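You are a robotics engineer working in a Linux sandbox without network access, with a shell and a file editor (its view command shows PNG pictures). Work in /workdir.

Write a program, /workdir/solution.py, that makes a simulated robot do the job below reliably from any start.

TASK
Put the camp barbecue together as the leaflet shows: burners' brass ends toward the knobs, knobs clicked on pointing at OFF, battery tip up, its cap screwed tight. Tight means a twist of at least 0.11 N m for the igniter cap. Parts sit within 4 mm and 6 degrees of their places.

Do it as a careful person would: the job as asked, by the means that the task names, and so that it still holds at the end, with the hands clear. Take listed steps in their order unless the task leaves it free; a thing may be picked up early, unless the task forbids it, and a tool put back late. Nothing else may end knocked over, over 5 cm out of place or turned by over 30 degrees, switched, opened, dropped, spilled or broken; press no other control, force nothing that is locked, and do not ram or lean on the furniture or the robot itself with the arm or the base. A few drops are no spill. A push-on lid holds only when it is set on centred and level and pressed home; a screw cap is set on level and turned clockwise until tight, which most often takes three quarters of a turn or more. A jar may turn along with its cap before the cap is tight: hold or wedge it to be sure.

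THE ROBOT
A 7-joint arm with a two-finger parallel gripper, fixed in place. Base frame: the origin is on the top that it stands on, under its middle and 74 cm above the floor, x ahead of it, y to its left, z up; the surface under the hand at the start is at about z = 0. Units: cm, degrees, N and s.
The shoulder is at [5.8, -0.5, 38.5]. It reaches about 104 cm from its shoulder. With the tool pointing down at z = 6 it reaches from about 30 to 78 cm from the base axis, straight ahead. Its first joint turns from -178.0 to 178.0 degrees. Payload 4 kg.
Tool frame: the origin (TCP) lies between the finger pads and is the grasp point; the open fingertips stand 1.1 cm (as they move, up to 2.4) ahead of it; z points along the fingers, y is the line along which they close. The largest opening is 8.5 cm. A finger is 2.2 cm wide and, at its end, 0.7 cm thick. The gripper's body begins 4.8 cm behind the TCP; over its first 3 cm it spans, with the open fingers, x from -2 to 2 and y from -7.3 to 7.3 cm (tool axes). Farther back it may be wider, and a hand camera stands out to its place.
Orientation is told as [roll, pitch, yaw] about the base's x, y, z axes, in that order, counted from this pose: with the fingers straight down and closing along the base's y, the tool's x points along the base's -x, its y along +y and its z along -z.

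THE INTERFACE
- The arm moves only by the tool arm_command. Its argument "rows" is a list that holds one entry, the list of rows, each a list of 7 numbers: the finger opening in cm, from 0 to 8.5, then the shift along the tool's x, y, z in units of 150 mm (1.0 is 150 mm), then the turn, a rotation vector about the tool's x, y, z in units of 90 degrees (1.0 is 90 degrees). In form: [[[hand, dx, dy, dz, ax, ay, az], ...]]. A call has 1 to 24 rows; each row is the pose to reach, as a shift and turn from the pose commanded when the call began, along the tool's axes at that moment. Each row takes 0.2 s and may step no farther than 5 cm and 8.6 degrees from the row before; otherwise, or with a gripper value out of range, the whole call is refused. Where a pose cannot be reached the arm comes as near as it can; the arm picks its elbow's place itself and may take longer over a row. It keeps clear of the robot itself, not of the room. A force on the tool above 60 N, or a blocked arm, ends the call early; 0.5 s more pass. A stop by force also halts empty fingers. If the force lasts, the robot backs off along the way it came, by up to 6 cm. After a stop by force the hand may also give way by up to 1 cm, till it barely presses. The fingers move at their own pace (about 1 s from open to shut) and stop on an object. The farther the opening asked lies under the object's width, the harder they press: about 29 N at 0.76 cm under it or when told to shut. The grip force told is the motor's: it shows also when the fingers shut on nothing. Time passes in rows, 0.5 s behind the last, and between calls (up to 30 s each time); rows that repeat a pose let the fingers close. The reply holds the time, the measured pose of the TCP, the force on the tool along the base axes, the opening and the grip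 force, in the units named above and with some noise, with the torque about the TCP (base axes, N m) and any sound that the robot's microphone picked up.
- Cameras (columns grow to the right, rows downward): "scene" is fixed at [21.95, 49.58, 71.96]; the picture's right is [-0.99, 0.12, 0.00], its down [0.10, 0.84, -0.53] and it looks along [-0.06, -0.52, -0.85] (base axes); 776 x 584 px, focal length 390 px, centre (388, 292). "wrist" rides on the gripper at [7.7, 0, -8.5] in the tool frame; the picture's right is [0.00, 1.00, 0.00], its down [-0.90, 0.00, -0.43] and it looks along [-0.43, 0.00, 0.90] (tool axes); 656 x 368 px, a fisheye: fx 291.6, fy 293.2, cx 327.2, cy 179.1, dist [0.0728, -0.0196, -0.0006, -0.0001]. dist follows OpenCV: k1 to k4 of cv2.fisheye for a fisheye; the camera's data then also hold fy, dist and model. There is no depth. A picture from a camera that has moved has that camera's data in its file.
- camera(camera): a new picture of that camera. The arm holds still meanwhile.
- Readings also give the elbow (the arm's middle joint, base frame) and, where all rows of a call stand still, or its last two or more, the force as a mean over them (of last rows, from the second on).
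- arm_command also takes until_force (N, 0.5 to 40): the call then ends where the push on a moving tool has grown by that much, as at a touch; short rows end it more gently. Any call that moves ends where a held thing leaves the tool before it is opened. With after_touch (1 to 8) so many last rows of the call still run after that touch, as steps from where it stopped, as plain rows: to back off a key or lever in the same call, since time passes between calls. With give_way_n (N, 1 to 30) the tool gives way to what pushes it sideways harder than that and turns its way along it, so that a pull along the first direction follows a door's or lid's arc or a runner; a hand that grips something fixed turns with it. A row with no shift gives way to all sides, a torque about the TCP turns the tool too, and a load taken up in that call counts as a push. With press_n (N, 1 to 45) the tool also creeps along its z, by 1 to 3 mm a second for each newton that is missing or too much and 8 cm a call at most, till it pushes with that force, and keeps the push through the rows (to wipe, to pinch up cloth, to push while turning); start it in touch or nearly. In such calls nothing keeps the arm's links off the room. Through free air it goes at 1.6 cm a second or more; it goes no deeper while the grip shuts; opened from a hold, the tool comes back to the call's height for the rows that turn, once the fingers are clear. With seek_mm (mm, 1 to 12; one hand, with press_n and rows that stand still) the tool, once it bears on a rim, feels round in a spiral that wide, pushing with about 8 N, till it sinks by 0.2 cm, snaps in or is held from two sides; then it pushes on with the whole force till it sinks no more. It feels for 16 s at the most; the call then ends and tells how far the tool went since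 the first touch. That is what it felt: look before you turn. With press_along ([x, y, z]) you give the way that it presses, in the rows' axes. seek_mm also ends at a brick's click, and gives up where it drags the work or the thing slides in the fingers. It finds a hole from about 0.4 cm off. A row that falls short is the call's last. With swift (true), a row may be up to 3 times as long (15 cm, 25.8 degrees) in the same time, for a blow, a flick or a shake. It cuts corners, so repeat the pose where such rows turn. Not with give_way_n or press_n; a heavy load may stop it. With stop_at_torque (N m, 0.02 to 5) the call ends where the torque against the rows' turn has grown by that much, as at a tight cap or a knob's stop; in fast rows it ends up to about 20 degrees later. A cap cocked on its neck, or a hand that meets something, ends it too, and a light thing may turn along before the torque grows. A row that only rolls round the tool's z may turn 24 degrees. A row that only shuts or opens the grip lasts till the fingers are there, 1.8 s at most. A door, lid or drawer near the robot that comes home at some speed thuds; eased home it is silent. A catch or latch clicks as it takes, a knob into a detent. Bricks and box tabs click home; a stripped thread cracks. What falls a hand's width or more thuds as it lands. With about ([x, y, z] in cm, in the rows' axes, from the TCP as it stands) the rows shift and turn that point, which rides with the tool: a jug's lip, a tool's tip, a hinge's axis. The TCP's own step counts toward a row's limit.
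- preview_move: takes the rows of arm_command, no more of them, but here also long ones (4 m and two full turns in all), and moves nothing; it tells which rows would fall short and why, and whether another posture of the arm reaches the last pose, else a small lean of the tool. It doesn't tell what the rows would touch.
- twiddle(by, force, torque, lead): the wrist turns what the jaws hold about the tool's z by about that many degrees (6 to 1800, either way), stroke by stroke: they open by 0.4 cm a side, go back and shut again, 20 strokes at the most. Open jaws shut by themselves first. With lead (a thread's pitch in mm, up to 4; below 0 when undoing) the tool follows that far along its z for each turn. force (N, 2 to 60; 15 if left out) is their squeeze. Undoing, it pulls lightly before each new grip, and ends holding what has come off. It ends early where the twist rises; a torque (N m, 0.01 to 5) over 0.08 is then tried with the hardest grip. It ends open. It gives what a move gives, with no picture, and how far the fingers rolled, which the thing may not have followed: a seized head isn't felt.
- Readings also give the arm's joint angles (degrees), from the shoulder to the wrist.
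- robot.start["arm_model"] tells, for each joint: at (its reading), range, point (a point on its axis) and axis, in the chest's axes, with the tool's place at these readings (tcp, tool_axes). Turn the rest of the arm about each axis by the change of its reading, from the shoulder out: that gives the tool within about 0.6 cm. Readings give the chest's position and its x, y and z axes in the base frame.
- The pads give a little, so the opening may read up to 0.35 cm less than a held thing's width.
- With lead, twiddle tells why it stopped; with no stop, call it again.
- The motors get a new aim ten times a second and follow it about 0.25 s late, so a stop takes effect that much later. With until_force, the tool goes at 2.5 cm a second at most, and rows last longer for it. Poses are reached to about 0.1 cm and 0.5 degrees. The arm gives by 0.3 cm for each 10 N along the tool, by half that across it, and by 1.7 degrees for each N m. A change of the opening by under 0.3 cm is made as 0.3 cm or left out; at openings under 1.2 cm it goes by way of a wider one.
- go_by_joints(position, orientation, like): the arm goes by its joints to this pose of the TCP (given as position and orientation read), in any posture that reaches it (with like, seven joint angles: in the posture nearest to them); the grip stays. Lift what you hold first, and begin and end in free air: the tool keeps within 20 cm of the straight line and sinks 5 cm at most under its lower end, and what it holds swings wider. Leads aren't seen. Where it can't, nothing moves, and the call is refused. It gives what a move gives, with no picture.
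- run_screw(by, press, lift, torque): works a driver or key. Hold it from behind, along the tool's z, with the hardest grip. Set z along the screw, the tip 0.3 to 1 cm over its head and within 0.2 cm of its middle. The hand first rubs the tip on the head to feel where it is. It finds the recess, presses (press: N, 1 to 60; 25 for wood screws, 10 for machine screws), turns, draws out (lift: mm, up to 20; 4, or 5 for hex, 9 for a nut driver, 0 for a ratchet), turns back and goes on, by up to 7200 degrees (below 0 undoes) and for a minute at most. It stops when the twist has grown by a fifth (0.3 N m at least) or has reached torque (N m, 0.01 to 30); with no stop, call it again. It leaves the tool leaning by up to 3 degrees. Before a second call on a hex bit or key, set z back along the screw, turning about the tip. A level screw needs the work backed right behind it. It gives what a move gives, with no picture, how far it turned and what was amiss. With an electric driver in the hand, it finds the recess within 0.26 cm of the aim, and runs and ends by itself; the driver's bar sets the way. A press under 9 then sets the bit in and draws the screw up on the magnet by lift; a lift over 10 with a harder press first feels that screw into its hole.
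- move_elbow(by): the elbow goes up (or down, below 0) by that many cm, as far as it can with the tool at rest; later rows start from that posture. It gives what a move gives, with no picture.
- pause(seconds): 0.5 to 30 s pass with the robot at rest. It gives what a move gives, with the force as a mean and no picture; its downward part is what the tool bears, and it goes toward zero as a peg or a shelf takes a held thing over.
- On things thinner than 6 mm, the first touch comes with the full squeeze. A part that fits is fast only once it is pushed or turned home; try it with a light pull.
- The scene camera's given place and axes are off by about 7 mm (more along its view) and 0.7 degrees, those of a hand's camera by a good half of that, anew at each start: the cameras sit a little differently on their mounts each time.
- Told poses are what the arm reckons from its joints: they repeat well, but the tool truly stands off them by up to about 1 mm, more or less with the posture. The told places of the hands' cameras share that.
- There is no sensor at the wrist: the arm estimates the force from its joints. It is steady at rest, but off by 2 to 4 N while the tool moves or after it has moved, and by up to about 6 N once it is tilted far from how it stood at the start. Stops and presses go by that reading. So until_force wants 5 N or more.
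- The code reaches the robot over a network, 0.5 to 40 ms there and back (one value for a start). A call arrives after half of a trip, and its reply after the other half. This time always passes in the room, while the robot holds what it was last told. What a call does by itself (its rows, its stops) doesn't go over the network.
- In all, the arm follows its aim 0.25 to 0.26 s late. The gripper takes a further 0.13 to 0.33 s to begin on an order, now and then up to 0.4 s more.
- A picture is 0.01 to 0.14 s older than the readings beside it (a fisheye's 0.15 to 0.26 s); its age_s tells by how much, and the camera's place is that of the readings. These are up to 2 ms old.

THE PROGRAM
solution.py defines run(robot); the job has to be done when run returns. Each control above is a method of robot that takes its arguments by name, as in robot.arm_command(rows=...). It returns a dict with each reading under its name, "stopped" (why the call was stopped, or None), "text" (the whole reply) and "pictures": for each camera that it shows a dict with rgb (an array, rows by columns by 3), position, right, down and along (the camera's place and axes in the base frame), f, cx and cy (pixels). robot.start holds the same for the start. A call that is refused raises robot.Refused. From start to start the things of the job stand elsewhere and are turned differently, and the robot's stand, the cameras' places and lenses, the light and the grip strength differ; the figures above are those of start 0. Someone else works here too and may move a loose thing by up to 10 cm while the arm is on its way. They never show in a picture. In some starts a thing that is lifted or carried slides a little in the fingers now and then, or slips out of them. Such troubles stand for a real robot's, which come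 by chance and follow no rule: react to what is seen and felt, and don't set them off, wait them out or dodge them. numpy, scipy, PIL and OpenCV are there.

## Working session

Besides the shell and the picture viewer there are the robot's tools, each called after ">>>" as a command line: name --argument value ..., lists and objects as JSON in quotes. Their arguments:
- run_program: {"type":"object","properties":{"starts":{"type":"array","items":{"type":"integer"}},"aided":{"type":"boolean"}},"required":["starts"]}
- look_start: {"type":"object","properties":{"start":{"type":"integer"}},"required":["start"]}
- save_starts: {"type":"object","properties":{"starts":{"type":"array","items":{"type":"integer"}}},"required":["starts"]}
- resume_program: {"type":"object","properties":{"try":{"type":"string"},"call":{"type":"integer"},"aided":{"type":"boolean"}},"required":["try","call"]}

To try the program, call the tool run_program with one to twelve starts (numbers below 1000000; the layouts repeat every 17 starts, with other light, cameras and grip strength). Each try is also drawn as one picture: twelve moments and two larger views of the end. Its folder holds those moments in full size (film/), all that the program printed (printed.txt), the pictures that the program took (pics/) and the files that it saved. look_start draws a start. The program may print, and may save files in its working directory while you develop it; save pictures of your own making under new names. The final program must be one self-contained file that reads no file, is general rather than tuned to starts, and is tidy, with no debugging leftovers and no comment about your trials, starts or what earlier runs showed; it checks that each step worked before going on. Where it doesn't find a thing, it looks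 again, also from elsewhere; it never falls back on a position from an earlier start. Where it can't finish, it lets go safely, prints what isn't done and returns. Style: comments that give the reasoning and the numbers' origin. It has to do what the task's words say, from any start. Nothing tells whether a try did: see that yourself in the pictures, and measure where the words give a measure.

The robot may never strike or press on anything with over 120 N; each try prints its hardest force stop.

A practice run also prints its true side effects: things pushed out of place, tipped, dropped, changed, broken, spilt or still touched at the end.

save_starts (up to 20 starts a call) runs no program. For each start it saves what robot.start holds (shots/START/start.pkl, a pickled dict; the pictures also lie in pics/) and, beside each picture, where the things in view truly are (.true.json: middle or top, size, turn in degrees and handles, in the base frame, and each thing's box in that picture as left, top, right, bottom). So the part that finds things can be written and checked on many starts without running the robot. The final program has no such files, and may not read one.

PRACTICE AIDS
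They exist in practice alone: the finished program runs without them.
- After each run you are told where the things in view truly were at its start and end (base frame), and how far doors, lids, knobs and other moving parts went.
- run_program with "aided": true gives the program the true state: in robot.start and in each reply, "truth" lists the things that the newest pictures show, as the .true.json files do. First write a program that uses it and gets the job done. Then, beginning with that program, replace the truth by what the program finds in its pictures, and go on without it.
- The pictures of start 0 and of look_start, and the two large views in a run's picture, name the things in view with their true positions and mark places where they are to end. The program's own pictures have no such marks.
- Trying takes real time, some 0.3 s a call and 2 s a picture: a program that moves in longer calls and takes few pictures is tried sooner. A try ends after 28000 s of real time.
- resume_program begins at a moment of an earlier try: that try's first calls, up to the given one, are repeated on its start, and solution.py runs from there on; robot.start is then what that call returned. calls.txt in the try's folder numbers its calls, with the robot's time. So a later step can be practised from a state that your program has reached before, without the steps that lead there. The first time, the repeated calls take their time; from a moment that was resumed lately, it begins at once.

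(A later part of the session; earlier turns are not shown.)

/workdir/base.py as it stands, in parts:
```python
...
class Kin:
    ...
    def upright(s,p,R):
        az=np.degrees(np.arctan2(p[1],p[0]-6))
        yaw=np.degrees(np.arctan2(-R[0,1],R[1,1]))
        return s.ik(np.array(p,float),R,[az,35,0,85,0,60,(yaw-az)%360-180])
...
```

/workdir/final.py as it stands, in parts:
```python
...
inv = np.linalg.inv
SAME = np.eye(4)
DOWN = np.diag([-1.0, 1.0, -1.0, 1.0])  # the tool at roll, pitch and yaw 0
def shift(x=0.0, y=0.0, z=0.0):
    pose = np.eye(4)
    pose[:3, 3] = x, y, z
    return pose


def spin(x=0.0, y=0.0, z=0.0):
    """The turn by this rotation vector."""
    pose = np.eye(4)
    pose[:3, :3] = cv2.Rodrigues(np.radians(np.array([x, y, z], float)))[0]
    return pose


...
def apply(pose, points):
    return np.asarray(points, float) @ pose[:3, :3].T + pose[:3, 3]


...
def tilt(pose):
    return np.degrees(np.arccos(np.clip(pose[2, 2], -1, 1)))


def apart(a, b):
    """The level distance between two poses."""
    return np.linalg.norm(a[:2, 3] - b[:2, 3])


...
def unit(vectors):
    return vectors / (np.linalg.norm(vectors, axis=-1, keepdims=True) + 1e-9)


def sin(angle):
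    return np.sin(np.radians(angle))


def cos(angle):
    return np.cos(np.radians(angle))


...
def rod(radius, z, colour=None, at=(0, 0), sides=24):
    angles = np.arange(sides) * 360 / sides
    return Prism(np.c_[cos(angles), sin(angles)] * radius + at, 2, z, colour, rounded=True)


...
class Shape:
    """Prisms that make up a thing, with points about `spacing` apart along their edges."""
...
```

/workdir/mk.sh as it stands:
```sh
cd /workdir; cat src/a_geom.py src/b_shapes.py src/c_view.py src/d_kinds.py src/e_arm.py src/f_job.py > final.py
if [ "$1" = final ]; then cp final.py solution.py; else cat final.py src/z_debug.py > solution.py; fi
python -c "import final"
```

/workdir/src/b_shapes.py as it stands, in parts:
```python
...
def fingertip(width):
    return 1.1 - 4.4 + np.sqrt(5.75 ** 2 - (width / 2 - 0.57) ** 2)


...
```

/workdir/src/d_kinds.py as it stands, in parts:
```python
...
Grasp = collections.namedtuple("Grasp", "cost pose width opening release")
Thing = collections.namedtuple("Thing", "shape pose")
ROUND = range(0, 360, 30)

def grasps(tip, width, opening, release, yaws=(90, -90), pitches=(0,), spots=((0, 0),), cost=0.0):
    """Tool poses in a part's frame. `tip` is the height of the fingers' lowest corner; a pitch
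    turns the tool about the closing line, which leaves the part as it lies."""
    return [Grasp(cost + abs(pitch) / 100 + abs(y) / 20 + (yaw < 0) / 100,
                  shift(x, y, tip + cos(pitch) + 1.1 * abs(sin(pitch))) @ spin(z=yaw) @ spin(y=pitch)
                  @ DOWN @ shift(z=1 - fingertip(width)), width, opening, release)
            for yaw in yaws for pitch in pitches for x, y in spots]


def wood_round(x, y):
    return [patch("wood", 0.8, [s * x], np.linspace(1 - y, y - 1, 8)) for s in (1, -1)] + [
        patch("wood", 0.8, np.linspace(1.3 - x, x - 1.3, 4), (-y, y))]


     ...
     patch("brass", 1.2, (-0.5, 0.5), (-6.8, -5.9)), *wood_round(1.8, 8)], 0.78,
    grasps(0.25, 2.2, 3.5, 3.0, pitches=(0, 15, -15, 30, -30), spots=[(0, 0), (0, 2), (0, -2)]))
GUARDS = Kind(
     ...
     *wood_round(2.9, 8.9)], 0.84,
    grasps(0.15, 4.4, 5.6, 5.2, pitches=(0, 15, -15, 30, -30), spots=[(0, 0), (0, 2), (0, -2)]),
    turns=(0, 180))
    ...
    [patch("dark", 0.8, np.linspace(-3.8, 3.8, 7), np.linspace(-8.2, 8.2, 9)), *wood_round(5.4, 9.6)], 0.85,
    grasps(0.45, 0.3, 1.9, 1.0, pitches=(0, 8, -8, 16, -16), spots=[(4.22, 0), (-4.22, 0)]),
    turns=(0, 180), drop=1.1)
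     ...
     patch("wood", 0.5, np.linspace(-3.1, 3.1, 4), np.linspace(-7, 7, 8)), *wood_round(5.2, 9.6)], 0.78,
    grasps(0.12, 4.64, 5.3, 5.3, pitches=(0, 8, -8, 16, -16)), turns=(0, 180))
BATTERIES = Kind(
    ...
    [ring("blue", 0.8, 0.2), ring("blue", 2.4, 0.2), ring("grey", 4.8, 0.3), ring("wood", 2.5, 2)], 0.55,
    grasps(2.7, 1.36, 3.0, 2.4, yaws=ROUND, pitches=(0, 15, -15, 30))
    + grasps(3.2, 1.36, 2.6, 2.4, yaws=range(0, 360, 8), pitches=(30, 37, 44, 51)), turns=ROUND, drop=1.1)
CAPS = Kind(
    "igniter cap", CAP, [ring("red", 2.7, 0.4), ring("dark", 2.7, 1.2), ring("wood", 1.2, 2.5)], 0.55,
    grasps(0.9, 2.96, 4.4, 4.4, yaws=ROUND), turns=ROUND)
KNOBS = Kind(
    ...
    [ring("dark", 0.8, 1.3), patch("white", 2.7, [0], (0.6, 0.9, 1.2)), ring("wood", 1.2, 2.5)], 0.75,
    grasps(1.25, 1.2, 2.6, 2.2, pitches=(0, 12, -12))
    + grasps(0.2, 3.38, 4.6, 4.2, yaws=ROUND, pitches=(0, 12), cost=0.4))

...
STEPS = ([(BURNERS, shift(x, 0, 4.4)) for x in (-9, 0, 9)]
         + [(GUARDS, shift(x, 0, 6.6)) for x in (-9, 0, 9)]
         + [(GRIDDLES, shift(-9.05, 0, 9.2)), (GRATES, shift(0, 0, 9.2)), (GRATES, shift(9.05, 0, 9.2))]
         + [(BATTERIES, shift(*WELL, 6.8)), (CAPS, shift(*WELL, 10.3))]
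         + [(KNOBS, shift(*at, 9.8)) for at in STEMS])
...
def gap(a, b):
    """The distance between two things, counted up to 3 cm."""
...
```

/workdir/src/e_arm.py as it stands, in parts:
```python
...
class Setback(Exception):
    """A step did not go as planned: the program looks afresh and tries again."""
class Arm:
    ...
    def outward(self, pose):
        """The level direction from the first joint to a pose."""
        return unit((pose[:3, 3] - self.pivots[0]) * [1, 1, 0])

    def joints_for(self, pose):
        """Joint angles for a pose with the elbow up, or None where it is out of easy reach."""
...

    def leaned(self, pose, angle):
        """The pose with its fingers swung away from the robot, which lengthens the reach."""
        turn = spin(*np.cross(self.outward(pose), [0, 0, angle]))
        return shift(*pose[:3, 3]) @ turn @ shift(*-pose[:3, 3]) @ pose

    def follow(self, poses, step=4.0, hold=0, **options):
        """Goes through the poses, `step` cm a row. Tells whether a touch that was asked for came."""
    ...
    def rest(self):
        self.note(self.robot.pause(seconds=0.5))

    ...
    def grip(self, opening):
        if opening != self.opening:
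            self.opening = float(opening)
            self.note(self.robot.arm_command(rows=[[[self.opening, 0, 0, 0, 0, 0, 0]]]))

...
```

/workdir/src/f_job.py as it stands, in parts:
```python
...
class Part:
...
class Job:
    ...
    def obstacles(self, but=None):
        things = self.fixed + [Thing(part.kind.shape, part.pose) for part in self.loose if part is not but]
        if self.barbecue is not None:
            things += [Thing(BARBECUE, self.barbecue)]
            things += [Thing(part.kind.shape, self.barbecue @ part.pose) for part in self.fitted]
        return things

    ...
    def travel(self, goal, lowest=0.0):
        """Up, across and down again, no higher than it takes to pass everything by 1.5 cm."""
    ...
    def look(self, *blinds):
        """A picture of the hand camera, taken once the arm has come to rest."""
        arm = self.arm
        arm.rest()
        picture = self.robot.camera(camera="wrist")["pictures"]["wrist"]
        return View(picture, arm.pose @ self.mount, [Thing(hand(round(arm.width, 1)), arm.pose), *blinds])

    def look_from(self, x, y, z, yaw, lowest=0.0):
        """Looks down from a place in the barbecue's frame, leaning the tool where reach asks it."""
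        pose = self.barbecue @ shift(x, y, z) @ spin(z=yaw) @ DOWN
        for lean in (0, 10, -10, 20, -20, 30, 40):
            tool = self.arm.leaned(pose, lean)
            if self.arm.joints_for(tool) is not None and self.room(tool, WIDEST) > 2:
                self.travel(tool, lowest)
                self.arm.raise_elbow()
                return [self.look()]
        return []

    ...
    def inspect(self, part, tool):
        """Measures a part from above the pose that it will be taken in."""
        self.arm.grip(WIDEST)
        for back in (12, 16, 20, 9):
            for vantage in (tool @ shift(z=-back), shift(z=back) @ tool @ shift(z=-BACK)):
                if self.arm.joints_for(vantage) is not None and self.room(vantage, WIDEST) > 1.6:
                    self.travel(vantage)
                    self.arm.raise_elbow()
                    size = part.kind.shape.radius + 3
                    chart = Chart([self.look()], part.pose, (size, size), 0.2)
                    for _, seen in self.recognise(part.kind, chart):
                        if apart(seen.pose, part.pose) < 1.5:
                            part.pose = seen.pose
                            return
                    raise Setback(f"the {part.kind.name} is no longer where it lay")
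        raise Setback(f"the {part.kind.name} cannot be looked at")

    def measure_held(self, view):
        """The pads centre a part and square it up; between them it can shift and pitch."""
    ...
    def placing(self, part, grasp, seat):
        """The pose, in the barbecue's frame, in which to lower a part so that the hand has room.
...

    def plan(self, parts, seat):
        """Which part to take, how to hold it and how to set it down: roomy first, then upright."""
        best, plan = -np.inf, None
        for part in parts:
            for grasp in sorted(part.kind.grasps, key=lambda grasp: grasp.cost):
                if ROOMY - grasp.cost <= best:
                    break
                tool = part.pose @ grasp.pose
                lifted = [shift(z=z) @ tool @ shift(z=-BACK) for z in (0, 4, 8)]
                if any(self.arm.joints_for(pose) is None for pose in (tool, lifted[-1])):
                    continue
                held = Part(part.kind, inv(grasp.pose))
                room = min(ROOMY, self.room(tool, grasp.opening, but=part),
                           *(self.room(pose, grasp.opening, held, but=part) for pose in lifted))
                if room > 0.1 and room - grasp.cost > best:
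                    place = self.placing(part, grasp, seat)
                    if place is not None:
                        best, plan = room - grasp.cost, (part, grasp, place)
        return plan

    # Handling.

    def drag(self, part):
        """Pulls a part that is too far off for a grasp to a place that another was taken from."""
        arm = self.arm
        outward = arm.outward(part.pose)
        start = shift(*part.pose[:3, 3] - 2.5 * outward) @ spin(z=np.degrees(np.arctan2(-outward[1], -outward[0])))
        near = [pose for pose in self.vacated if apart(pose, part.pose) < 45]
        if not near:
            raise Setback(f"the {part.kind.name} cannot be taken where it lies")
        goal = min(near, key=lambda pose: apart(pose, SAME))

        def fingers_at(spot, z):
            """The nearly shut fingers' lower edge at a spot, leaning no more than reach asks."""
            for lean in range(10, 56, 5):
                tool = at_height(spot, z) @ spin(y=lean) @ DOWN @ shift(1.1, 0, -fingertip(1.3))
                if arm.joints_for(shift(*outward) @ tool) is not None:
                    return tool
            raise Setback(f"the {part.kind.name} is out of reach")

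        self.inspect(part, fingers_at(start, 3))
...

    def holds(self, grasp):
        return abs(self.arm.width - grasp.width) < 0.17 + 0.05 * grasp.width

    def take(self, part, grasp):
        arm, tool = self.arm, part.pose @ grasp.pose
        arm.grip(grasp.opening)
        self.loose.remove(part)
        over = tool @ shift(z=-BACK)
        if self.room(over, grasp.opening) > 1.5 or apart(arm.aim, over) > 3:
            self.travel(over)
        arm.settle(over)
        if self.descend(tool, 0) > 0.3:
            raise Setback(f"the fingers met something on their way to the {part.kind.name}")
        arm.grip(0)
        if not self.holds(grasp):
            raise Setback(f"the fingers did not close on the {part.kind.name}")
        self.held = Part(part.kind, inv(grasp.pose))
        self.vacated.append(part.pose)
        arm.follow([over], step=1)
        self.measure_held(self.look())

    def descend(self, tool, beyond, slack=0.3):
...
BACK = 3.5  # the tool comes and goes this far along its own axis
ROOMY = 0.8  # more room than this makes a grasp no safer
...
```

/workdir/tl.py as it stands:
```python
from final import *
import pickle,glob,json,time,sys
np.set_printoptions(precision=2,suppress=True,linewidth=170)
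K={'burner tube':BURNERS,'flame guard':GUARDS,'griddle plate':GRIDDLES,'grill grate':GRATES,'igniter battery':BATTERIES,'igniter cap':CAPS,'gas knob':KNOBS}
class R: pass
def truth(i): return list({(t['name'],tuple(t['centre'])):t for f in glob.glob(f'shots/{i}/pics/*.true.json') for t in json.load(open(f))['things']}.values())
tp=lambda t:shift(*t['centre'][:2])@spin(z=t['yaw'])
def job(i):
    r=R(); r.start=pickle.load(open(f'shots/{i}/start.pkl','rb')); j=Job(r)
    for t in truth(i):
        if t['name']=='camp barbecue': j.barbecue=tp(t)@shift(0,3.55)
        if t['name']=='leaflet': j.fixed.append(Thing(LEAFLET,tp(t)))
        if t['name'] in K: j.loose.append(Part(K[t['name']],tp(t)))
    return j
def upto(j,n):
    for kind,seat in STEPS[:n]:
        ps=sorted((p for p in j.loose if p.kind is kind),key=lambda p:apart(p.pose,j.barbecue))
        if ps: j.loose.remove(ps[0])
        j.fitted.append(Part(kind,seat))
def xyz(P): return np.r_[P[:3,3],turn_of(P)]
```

View /workdir/tmp/v.png

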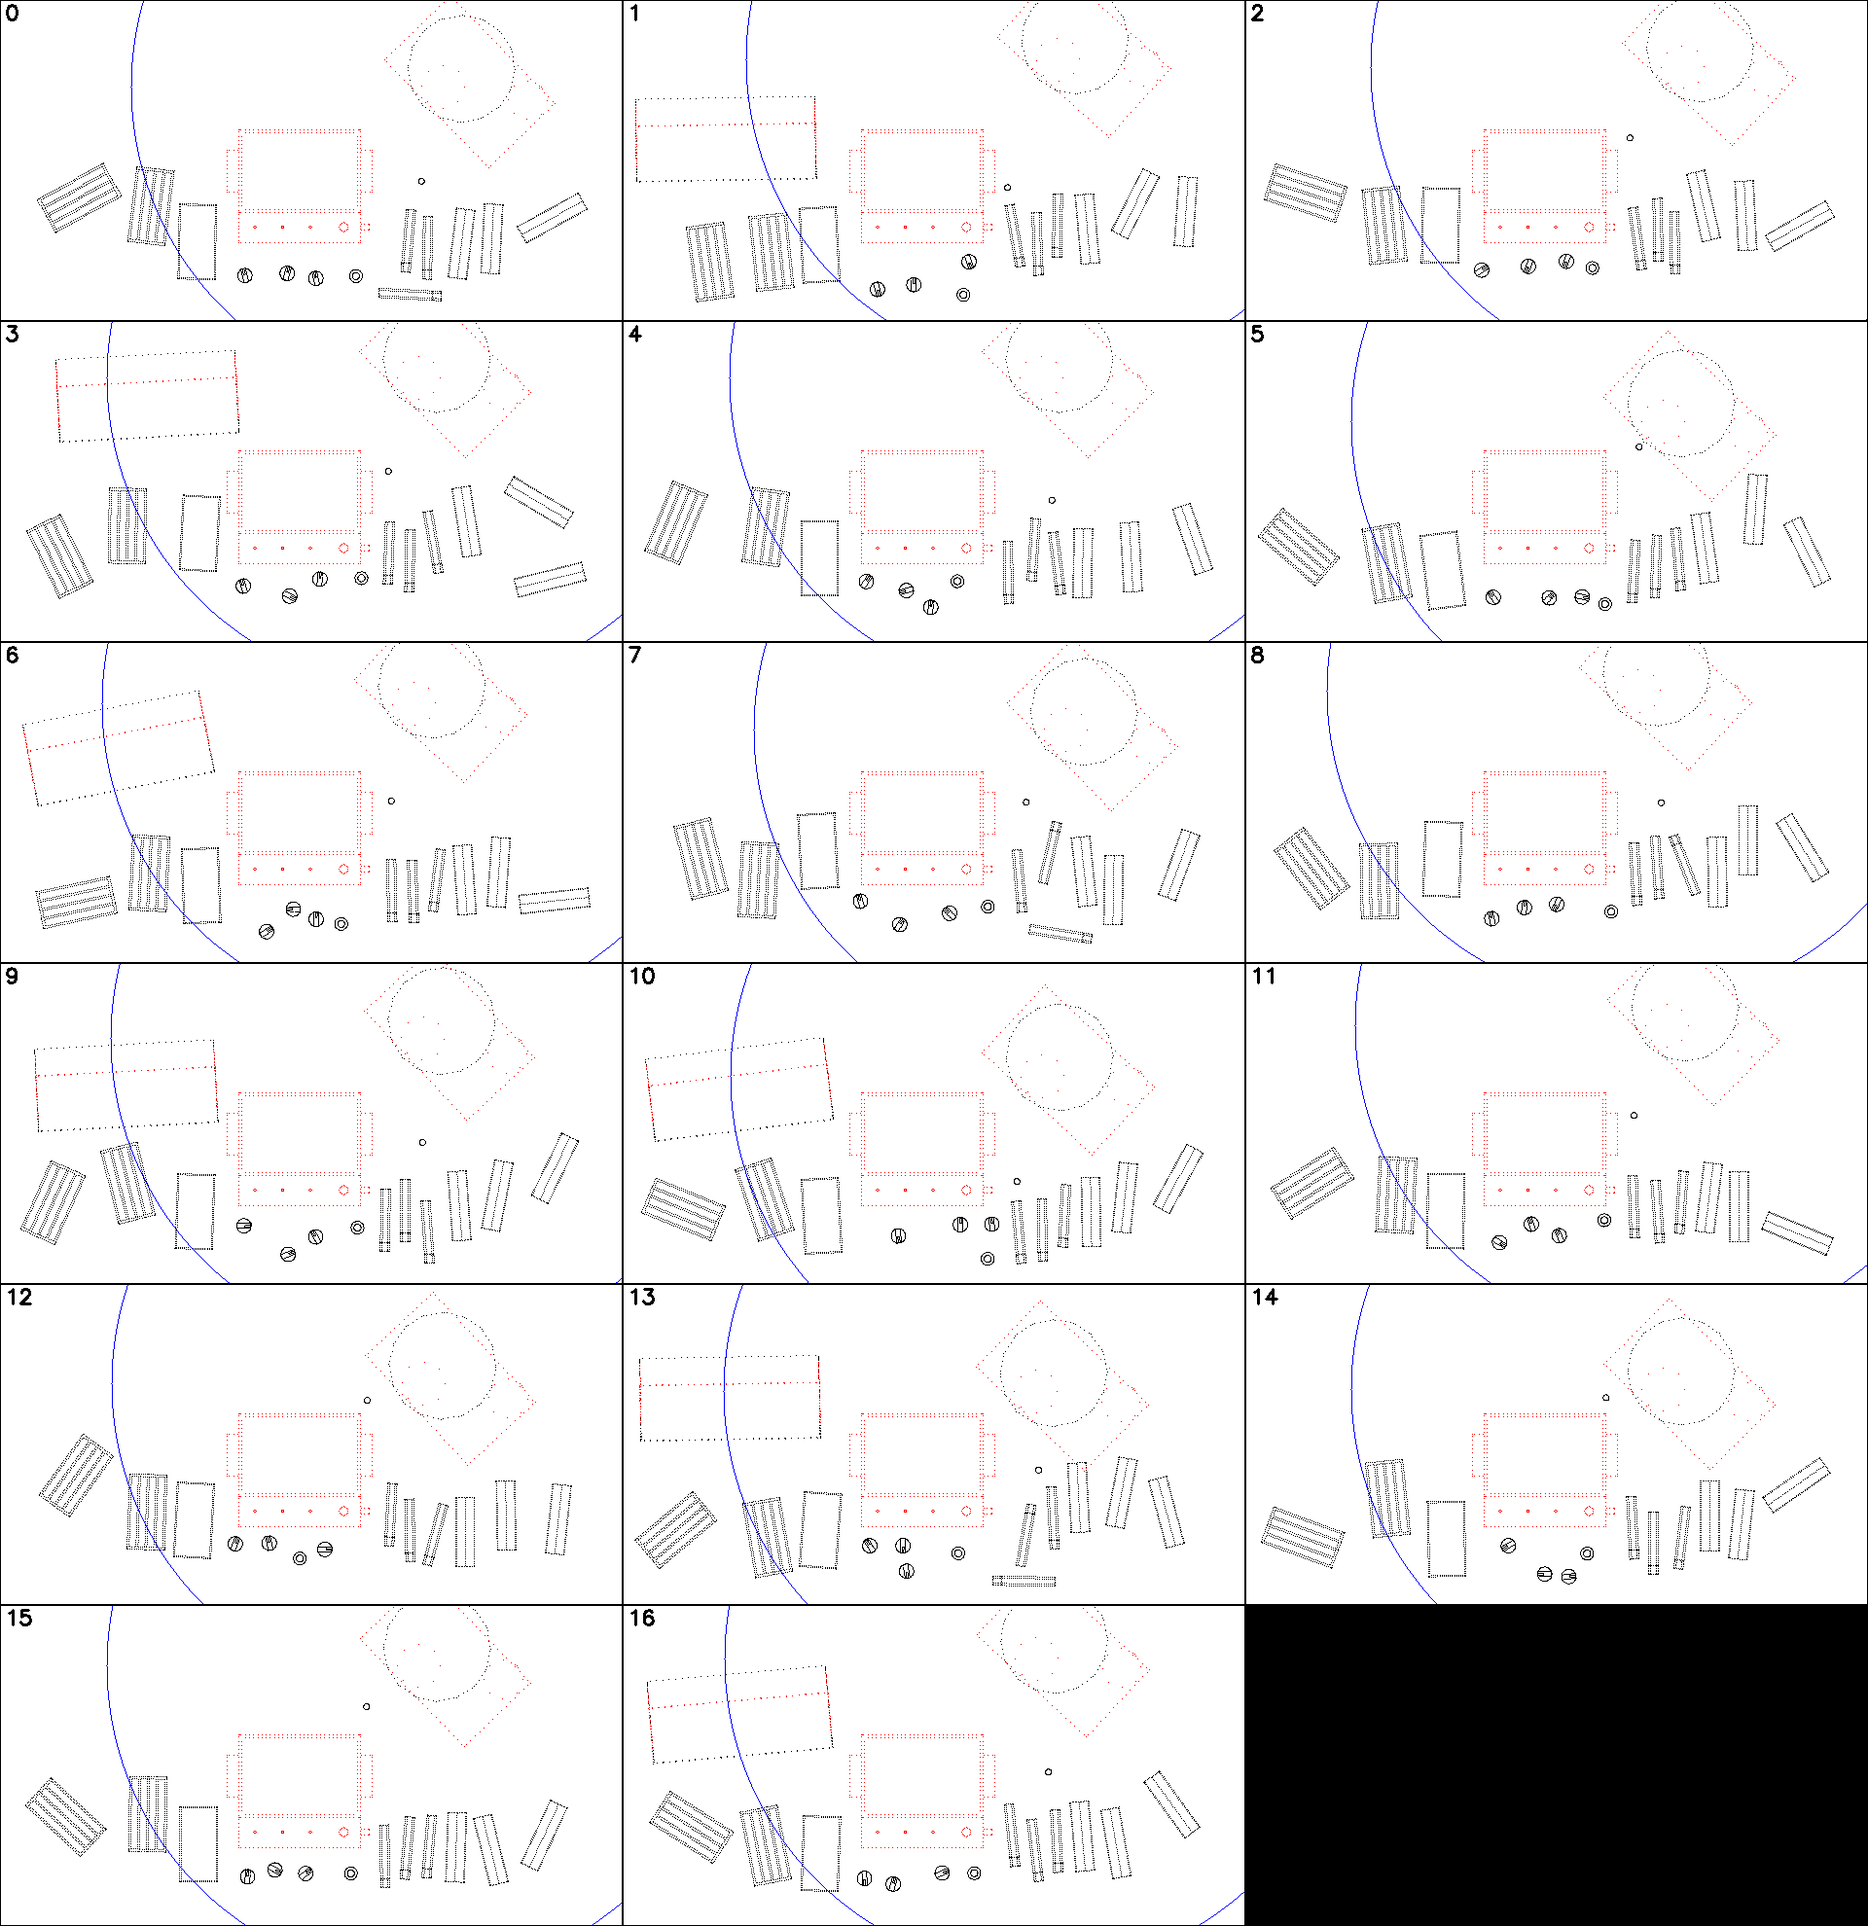

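```bash
cd /workdir && python - <<'E'
s=open('src/d_kinds.py').read()
a=s.index("def grasps("); b=s.index("def wood_round")
s=s[:a]+'''def grasps(tip, width, openings, release, yaws=(90, -90), pitches=(0,), spots=((0, 0),), cost=0.0):
    """Tool poses in a part's frame. `tip` is the height of the fingers' lowest corner; a pitch
    turns the tool about the closing line, which leaves the part as it lies."""
    return [Grasp(cost + abs(pitch) / 100 + abs(y) / 20 + (yaw < 0) / 100 + (openings[0] - opening) / 4,
                  shift(x, y, tip + cos(pitch) + 1.1 * abs(sin(pitch))) @ spin(z=yaw) @ spin(y=pitch)
                  @ DOWN @ shift(z=1 - fingertip(width)), width, opening, release)
            for yaw in yaws for pitch in pitches for x, y in spots for opening in openings]


'''+s[b:]
s=s.replace("grasps(0.25, 2.2, 3.5, 3.0,","grasps(0.25, 2.2, (3.5, 2.9), 3.0,")
s=s.replace("grasps(0.15, 4.4, 5.6, 5.2,","grasps(0.15, 4.4, (5.6, 5.1), 5.2,")
s=s.replace("grasps(0.45, 0.3, 1.9, 1.0,","grasps(0.45, 0.3, (1.9, 1.3), 1.0,")
s=s.replace("grasps(0.12, 4.64, 5.3, 5.3, pitches=(0, 8, -8, 16, -16))","grasps(0.12, 4.64, [5.3], 5.3, pitches=(0, 8, -8, 16, -16, 24, -24))")
s=s.replace("grasps(2.7, 1.36, 3.0, 2.4,","grasps(2.7, 1.36, [3.0], 2.4,").replace("grasps(3.2, 1.36, 2.6, 2.4,","grasps(3.2, 1.36, [2.6], 2.4,")
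s=s.replace("grasps(0.9, 2.96, 4.4, 4.4,","grasps(0.9, 2.96, (4.4, 3.8), 4.4,")
s=s.replace("grasps(1.25, 1.2, 2.6, 2.2, pitches=(0, 12, -12))","grasps(1.25, 1.2, [2.6], 2.2, pitches=(0, 12, -12, 24, -24))").replace("grasps(0.2, 3.38, 4.6, 4.2,","grasps(0.2, 3.38, [4.6], 4.2,")
open('src/d_kinds.py','w').write(s)

s=open('src/f_job.py').read()
a=s.index("    def plan("); b=s.index("    def holds(")
s=s[:a]+'''    def plan(self, parts, seat):
        """Which part to take, how to hold it and how to set it down: roomy first, then upright."""
        best, plan = -np.inf, None
        for part in parts:
            for grasp in sorted(part.kind.grasps, key=lambda grasp: grasp.cost):
                tool, room = part.pose @ grasp.pose, ROOMY
                way = [tool] + [shift(z=z) @ tool @ shift(z=-BACK) for z in (0, 4, 8)]
                for pose in way:
                    if room > max(best + grasp.cost, 0.1):
                        room = min(room, self.room(pose, grasp.opening, but=part))
                if room > max(best + grasp.cost, 0.1) and self.arm.reaches(way[0], way[-1]):
                    place = self.placing(part, grasp, seat)
                    if place is not None:
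                        best, plan = room - grasp.cost, (part, grasp, place)
        return plan

    def way_up(self, tool):
        """Where to lift the held part from: under an overhang it is first drawn aside."""
        def room(pose):
            return min(self.room(shift(z=z) @ pose, self.arm.width, self.held) for z in (0, 2, 4, 6, 8))

        asides = (shift(far * cos(way), far * sin(way)) @ tool for far in (2.5, 5) for way in ROUND)
        return tool if room(tool) > 0.3 else next((pose for pose in asides if room(pose) > ROOMY), tool)

    def landing(self, part):
        """The nearest spot within reach where the part has room whichever way it may turn."""
        disc = Shape(rod(part.kind.shape.radius, (0, 3), sides=12), spacing=2)
        for far, way in itertools.product(range(5, 45, 2), range(0, 360, 10)):
            spot = shift(far * cos(way), far * sin(way)) @ shift(*part.pose[:3, 3])
            if (self.arm.reaches(shift(*2 * self.arm.outward(spot)) @ spot @ spin(z=180) @ DOWN)
                    and apart(spot, SAME) < apart(part.pose, SAME)
                    and all(gap(Thing(disc, spot), other) > 0.3 for other in self.obstacles(but=part))):
                return spot
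        raise Setback(f"there is nowhere to pull the {part.kind.name} to")

    # Handling.

    def drag(self, part):
        """Pulls a part that is too far off for a grasp nearer, with the fingertips on top of it."""
        arm = self.arm
        pull = self.landing(part)[:3, 3] - part.pose[:3, 3]
        # The fingers start near the leading edge, where they would slide to anyway.
        lead = apply(part.pose, unit(pull @ part.pose[:3, :3]) * (part.kind.shape.bounds[1] - 2.2) * [1, 1, 0])

        def fingers_at(spot, z):
            """The nearly shut fingers' lower edge at a spot, leaning no more than reach asks."""
            x, y, _ = outward = arm.outward(shift(*spot))
            facing = shift(*spot[:2], z) @ spin(z=np.degrees(np.arctan2(-y, -x)))
            for lean in range(10, 56, 5):
                tool = facing @ spin(y=lean) @ DOWN @ shift(-1.1, 0, -fingertip(1.3))
                if arm.reaches(shift(*outward) @ tool):
                    return tool
            raise Setback(f"the {part.kind.name} is out of reach")

        arm.grip(1.3)
        self.travel(fingers_at(lead, 4))
        if arm.follow([fingers_at(lead, 0.35)], step=0.25, until_force=6):
            arm.rest()
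        # 0.4 cm past the touch the arm's give makes about 12 N; the fingers stay off the table.
        z = max(apply(arm.pose, (1.1, 0, fingertip(1.3)))[2] - 0.4, 0.35)
        path = [fingers_at(lead + way, z) for way in np.linspace(0 * pull, pull + 2 * unit(pull), 16)]
        arm.follow(itertools.takewhile(lambda tool: self.room(tool, 1.3, but=part) > 1.5, path), step=1)
        arm.follow([arm.aim @ shift(z=-BACK)], step=1)

'''+s[b:]
s=s.replace('''        if self.room(over, grasp.opening) > 1.5 or apart(arm.aim, over) > 3:
            self.travel(over)
''','''        self.travel(over)
''')
s=s.replace("        arm.follow([over], step=1)\n        self.measure_held(self.look())","        arm.follow([over], step=1)\n        self.measure_held(self.look())\n        arm.follow([self.way_up(over)], step=1)")
s=s.replace("self.arm.joints_for(tool) is not None","self.arm.reaches(tool)").replace("self.arm.joints_for(vantage) is not None","self.arm.reaches(vantage)")
open('src/f_job.py','w').write(s)
s=open('src/e_arm.py').read()
s=s.replace("    def leaned(","    def reaches(self, *poses):\n        return all(self.joints_for(pose) is not None for pose in poses)\n\n    def leaned(")
open('src/e_arm.py','w').write(s)
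E
sh mk.sh; cat > t.py <<'E'
from tl import *
for i in (map(int,sys.argv[1:]) if sys.argv[1:] else range(17)):
    j=job(i); o=[];t0=time.time()
    for kind,seat in STEPS:
        ps=sorted((p for p in j.loose if p.kind is kind),key=lambda p:apart(p.pose,j.barbecue)); pl=j.plan(ps,seat)
        if pl:
            p,g,place=pl; room=j.room(p.pose@g.pose,g.opening,but=p); j.loose.remove(p)
            o.append(f'{kind.name[:3]}'+(f'p{180-tilt(g.pose):.0f}' if tilt(g.pose)<179 else '')+(f'r{tilt(place):.0f}' if tilt(place)>1 else '')+('B' if g.width==3.38 else '')+(f'({room:.1f})' if room<.8 else ''))
        else:
            o.append(kind.name[:3].upper()+'-'*len(ps)); 
            try: L=j.landing(ps[0]); o[-1]+=str((inv(j.barbecue)@L)[:2,3].round())+f'{apart(L,ps[0].pose):.0f}'
            except Setback as e: o[-1]+='X'
            if ps: j.loose.remove(ps[0])
        j.fitted.append(Part(kind,seat))
    print(i,*o,round(time.time()-t0))
E
python t.py
```

```text
0 burr6 bur(0.7) burr6 fla fla fla gri grap8 GRA-[-33.  -2.]19 batp15 ign kno kno kno 1
1 burr6 bur(0.8) burr6 fla fla fla grip8(0.7) GRA--[-25. -16.]11 GRA-[-26. -14.]25 bat(0.8) ign kno kno kno 1
2 burr6(0.6) bur(0.3) burr6 fla fla fla gri GRA--[-29. -10.]9 GRA-[-34.   2.]23 batp37 ign kno kno kno 2
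3 burr6 bur burp30r9 fla fla fla gri grap24 GRA-[-32.  -9.]25 batp30 ign kno kno kno 2
4 burr6 bur burr6 fla fla fla gri grap8 GRA-[-35.  -5.]23 bat ign kno knop12 knop24 1
5 burr6 bur burr6 fla fla flar6 gri gra GRA-[-37. -11.]21 batp44(0.2) ign kno kno kno 1
6 burr6 bur burr6 fla fla fla gri grap8 GRA-[-30. -14.]23 batp15 ign kno kno knop12B 1
7 burr6 bur burr6 fla fla(0.7) fla gri GRA--[-27. -15.]11 GRA-[-31.  -9.]21 batp15 ign kno kno knop12 1
8 burr6 bur burp15r9(0.7) fla fla fla gri grap16 GRA-[-38.  -8.]17 bat ign kno kno knop12 1
9 burr6 bur(0.7) burr6 fla fla fla gri GRA--[-33. -10.]7 GRA-[-33. -10.]25 batp15 ign kno kno knop12B 1
10 burr6 bur burr9 fla fla flar9 gri(0.7) gra GRA-[-35. -15.]21 batp15 ign kno kno kno 1
11 burr6 bur burr6 fla fla fla gri grap8 GRA-[-34.  -6.]21 batp30 ign kno kno kno 1
12 burr6 bur burp30r9 fla fla flar3 gri(0.6) gra GRA-[-37.  -7.]15 batp44 ign kno kno knop12B 2
13 burr6 bur burr9 fla fla flar6 gri gra GRA-[-37. -15.]21 batp15 ign kno kno knop12 1
14 burr6 bur(0.7) burr6 fla fla flar6 gri gra GRA-[-34. -17.]23 batp44(0.6) ign kno kno knoB(0.4) 2
15 burr6 bur burr6(0.7) fla fla fla gri gra GRA-[-34.  -8.]21 batp30 ign kno knop12 knop24(0.7) 1
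16 burr6 bur burp30r9 fla fla fla gri GRA--[-30. -14.]7 GRA-[-33.  -9.]21 bat ign kno kno knop24 2
```

```bash
cd /workdir && sed -i 's/DOWN @ shift(-1.1, 0, -fingertip(1.3))/DOWN @ shift(1.1, 0, -fingertip(1.3))/; s/apply(arm.pose, (1.1, 0, fingertip(1.3)))/apply(arm.pose, (-1.1, 0, fingertip(1.3)))/' src/f_job.py && sh mk.sh
```

```text
(no output)
```

>>> run_program --starts '[0,6]' --aided true

```text
start 0: the program ran to its end; ended at 831 s after 534 calls; force stops 0; side effects: none; picture: runs/020_start0/film.png
truly, at the start (base frame, cm): camp barbecue middle [46.3, -6.5, 5.5], turned 136.0 degrees; burner tube middle [36.9, 20.3, 0.8], turned 131.0 degrees; burner tube middle [45.3, 29.6, 0.8], turned -137.0 degrees; burner tube middle [34.8, 24.6, 0.8], turned 135.0 degrees; flame guard middle [28.4, 29.4, 1.1], turned 129.0 degrees; flame guard middle [22.5, 33.5, 1.1], turned 133.0 degrees; flame guard middle [9.0, 39.8, 1.1], turned -105.0 degrees; griddle plate middle [72.5, -13.8, 1.1], turned 135.0 degrees; grill grate middle [74.5, -27.3, 0.6], turned 129.0 degrees; grill grate middle [85.2, -40.3, 0.6], turned -105.0 degrees; igniter battery middle [25.0, 12.4, 2.5], turned 77.0 degrees; gas knob middle [70.0, -0.4, 1.4], turned 151.0 degrees; gas knob middle [62.5, 6.1, 1.4], turned 121.0 degrees; gas knob middle [58.5, 11.6, 1.4], turned 149.0 degrees; igniter cap middle [51.4, 17.7, 1.5], turned 66.0 degrees; battery block middle [30.1, 9.6, 1.1], turned 135.0 degrees
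truly, at the end (base frame, cm): camp barbecue middle [46.3, -6.5, 5.5], turned 136.0 degrees; burner tube middle [50.2, -15.3, 5.2], turned 136.0 degrees; flame guard middle [50.2, -15.3, 7.7], turned 136.0 degrees; flame guard middle [43.8, -8.9, 7.7], turned 136.0 degrees; flame guard middle [37.2, -2.9, 7.7], turned -45.0 degrees; griddle plate middle [50.4, -15.4, 10.3], turned 136.0 degrees; grill grate middle [44.7, -8.5, 10.1], turned 137.0 degrees; grill grate middle [37.4, -2.6, 9.8], turned -44.0 degrees; gas knob middle [51.1, 2.1, 11.2], turned 136.0 degrees; gas knob middle [60.5, -7.0, 11.2], turned 136.0 degrees; gas knob middle [55.8, -2.4, 11.2], turned 136.0 degrees; igniter cap middle [45.6, 7.5, 11.2], turned 156.0 degrees; battery block middle [30.1, 9.6, 1.1], turned 135.0 degrees

start 6: the program ran to its end; ended at 938 s after 577 calls; force stops 0; side effects: none; picture: runs/020_start6/film.png
truly, at the start (base frame, cm): camp barbecue middle [45.6, 0.3, 5.5], turned 133.0 degrees; burner tube middle [41.5, 25.9, 0.8], turned 134.0 degrees; burner tube middle [38.3, 29.7, 0.8], turned 135.0 degrees; burner tube middle [32.6, 32.0, 0.8], turned 126.0 degrees; flame guard middle [28.1, 36.7, 1.1], turned 137.0 degrees; flame guard middle [21.4, 41.3, 1.1], turned 129.0 degrees; flame guard middle [17.4, 55.4, 1.1], turned 49.0 degrees; griddle plate middle [71.1, -7.4, 1.1], turned 135.0 degrees; grill grate middle [77.2, -18.2, 0.6], turned -50.0 degrees; grill grate middle [93.8, -26.0, 0.6], turned -125.0 degrees; igniter battery middle [26.3, 11.6, 2.5], turned 5.0 degrees; gas knob middle [68.5, 11.1, 1.4], turned 78.0 degrees; gas knob middle [60.4, 12.1, 1.4], turned -139.0 degrees; gas knob middle [58.5, 17.6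, 1.4], turned 130.0 degrees; igniter cap middle [55.3, 22.6, 1.5], turned -137.0 degrees; leaflet middle [60.8, -43.4, 13.3], turned 144.0 degrees
truly, at the end (base frame, cm): camp barbecue middle [45.6, 0.3, 5.5], turned 133.0 degrees; flame guard middle [43.0, -2.2, 7.7], turned 133.0 degrees; flame guard middle [36.7, 4.4, 7.7], turned 133.0 degrees; griddle plate middle [49.2, -8.9, 10.3], turned 133.0 degrees; grill grate middle [43.0, -2.1, 9.8], turned -47.0 degrees; grill grate middle [36.8, 4.5, 9.8], turned -47.0 degrees; gas knob middle [55.3, 3.8, 11.2], turned 133.0 degrees; gas knob middle [50.9, 8.6, 11.2], turned 134.0 degrees; gas knob middle [59.7, -1.0, 11.2], turned 133.0 degrees; igniter cap middle [45.6, 14.3, 11.2], turned -45.0 degrees; battery block middle [30.0, 16.6, 1.1], turned 135.0 degrees
Trying again: the flame guard does not go into its seat
```

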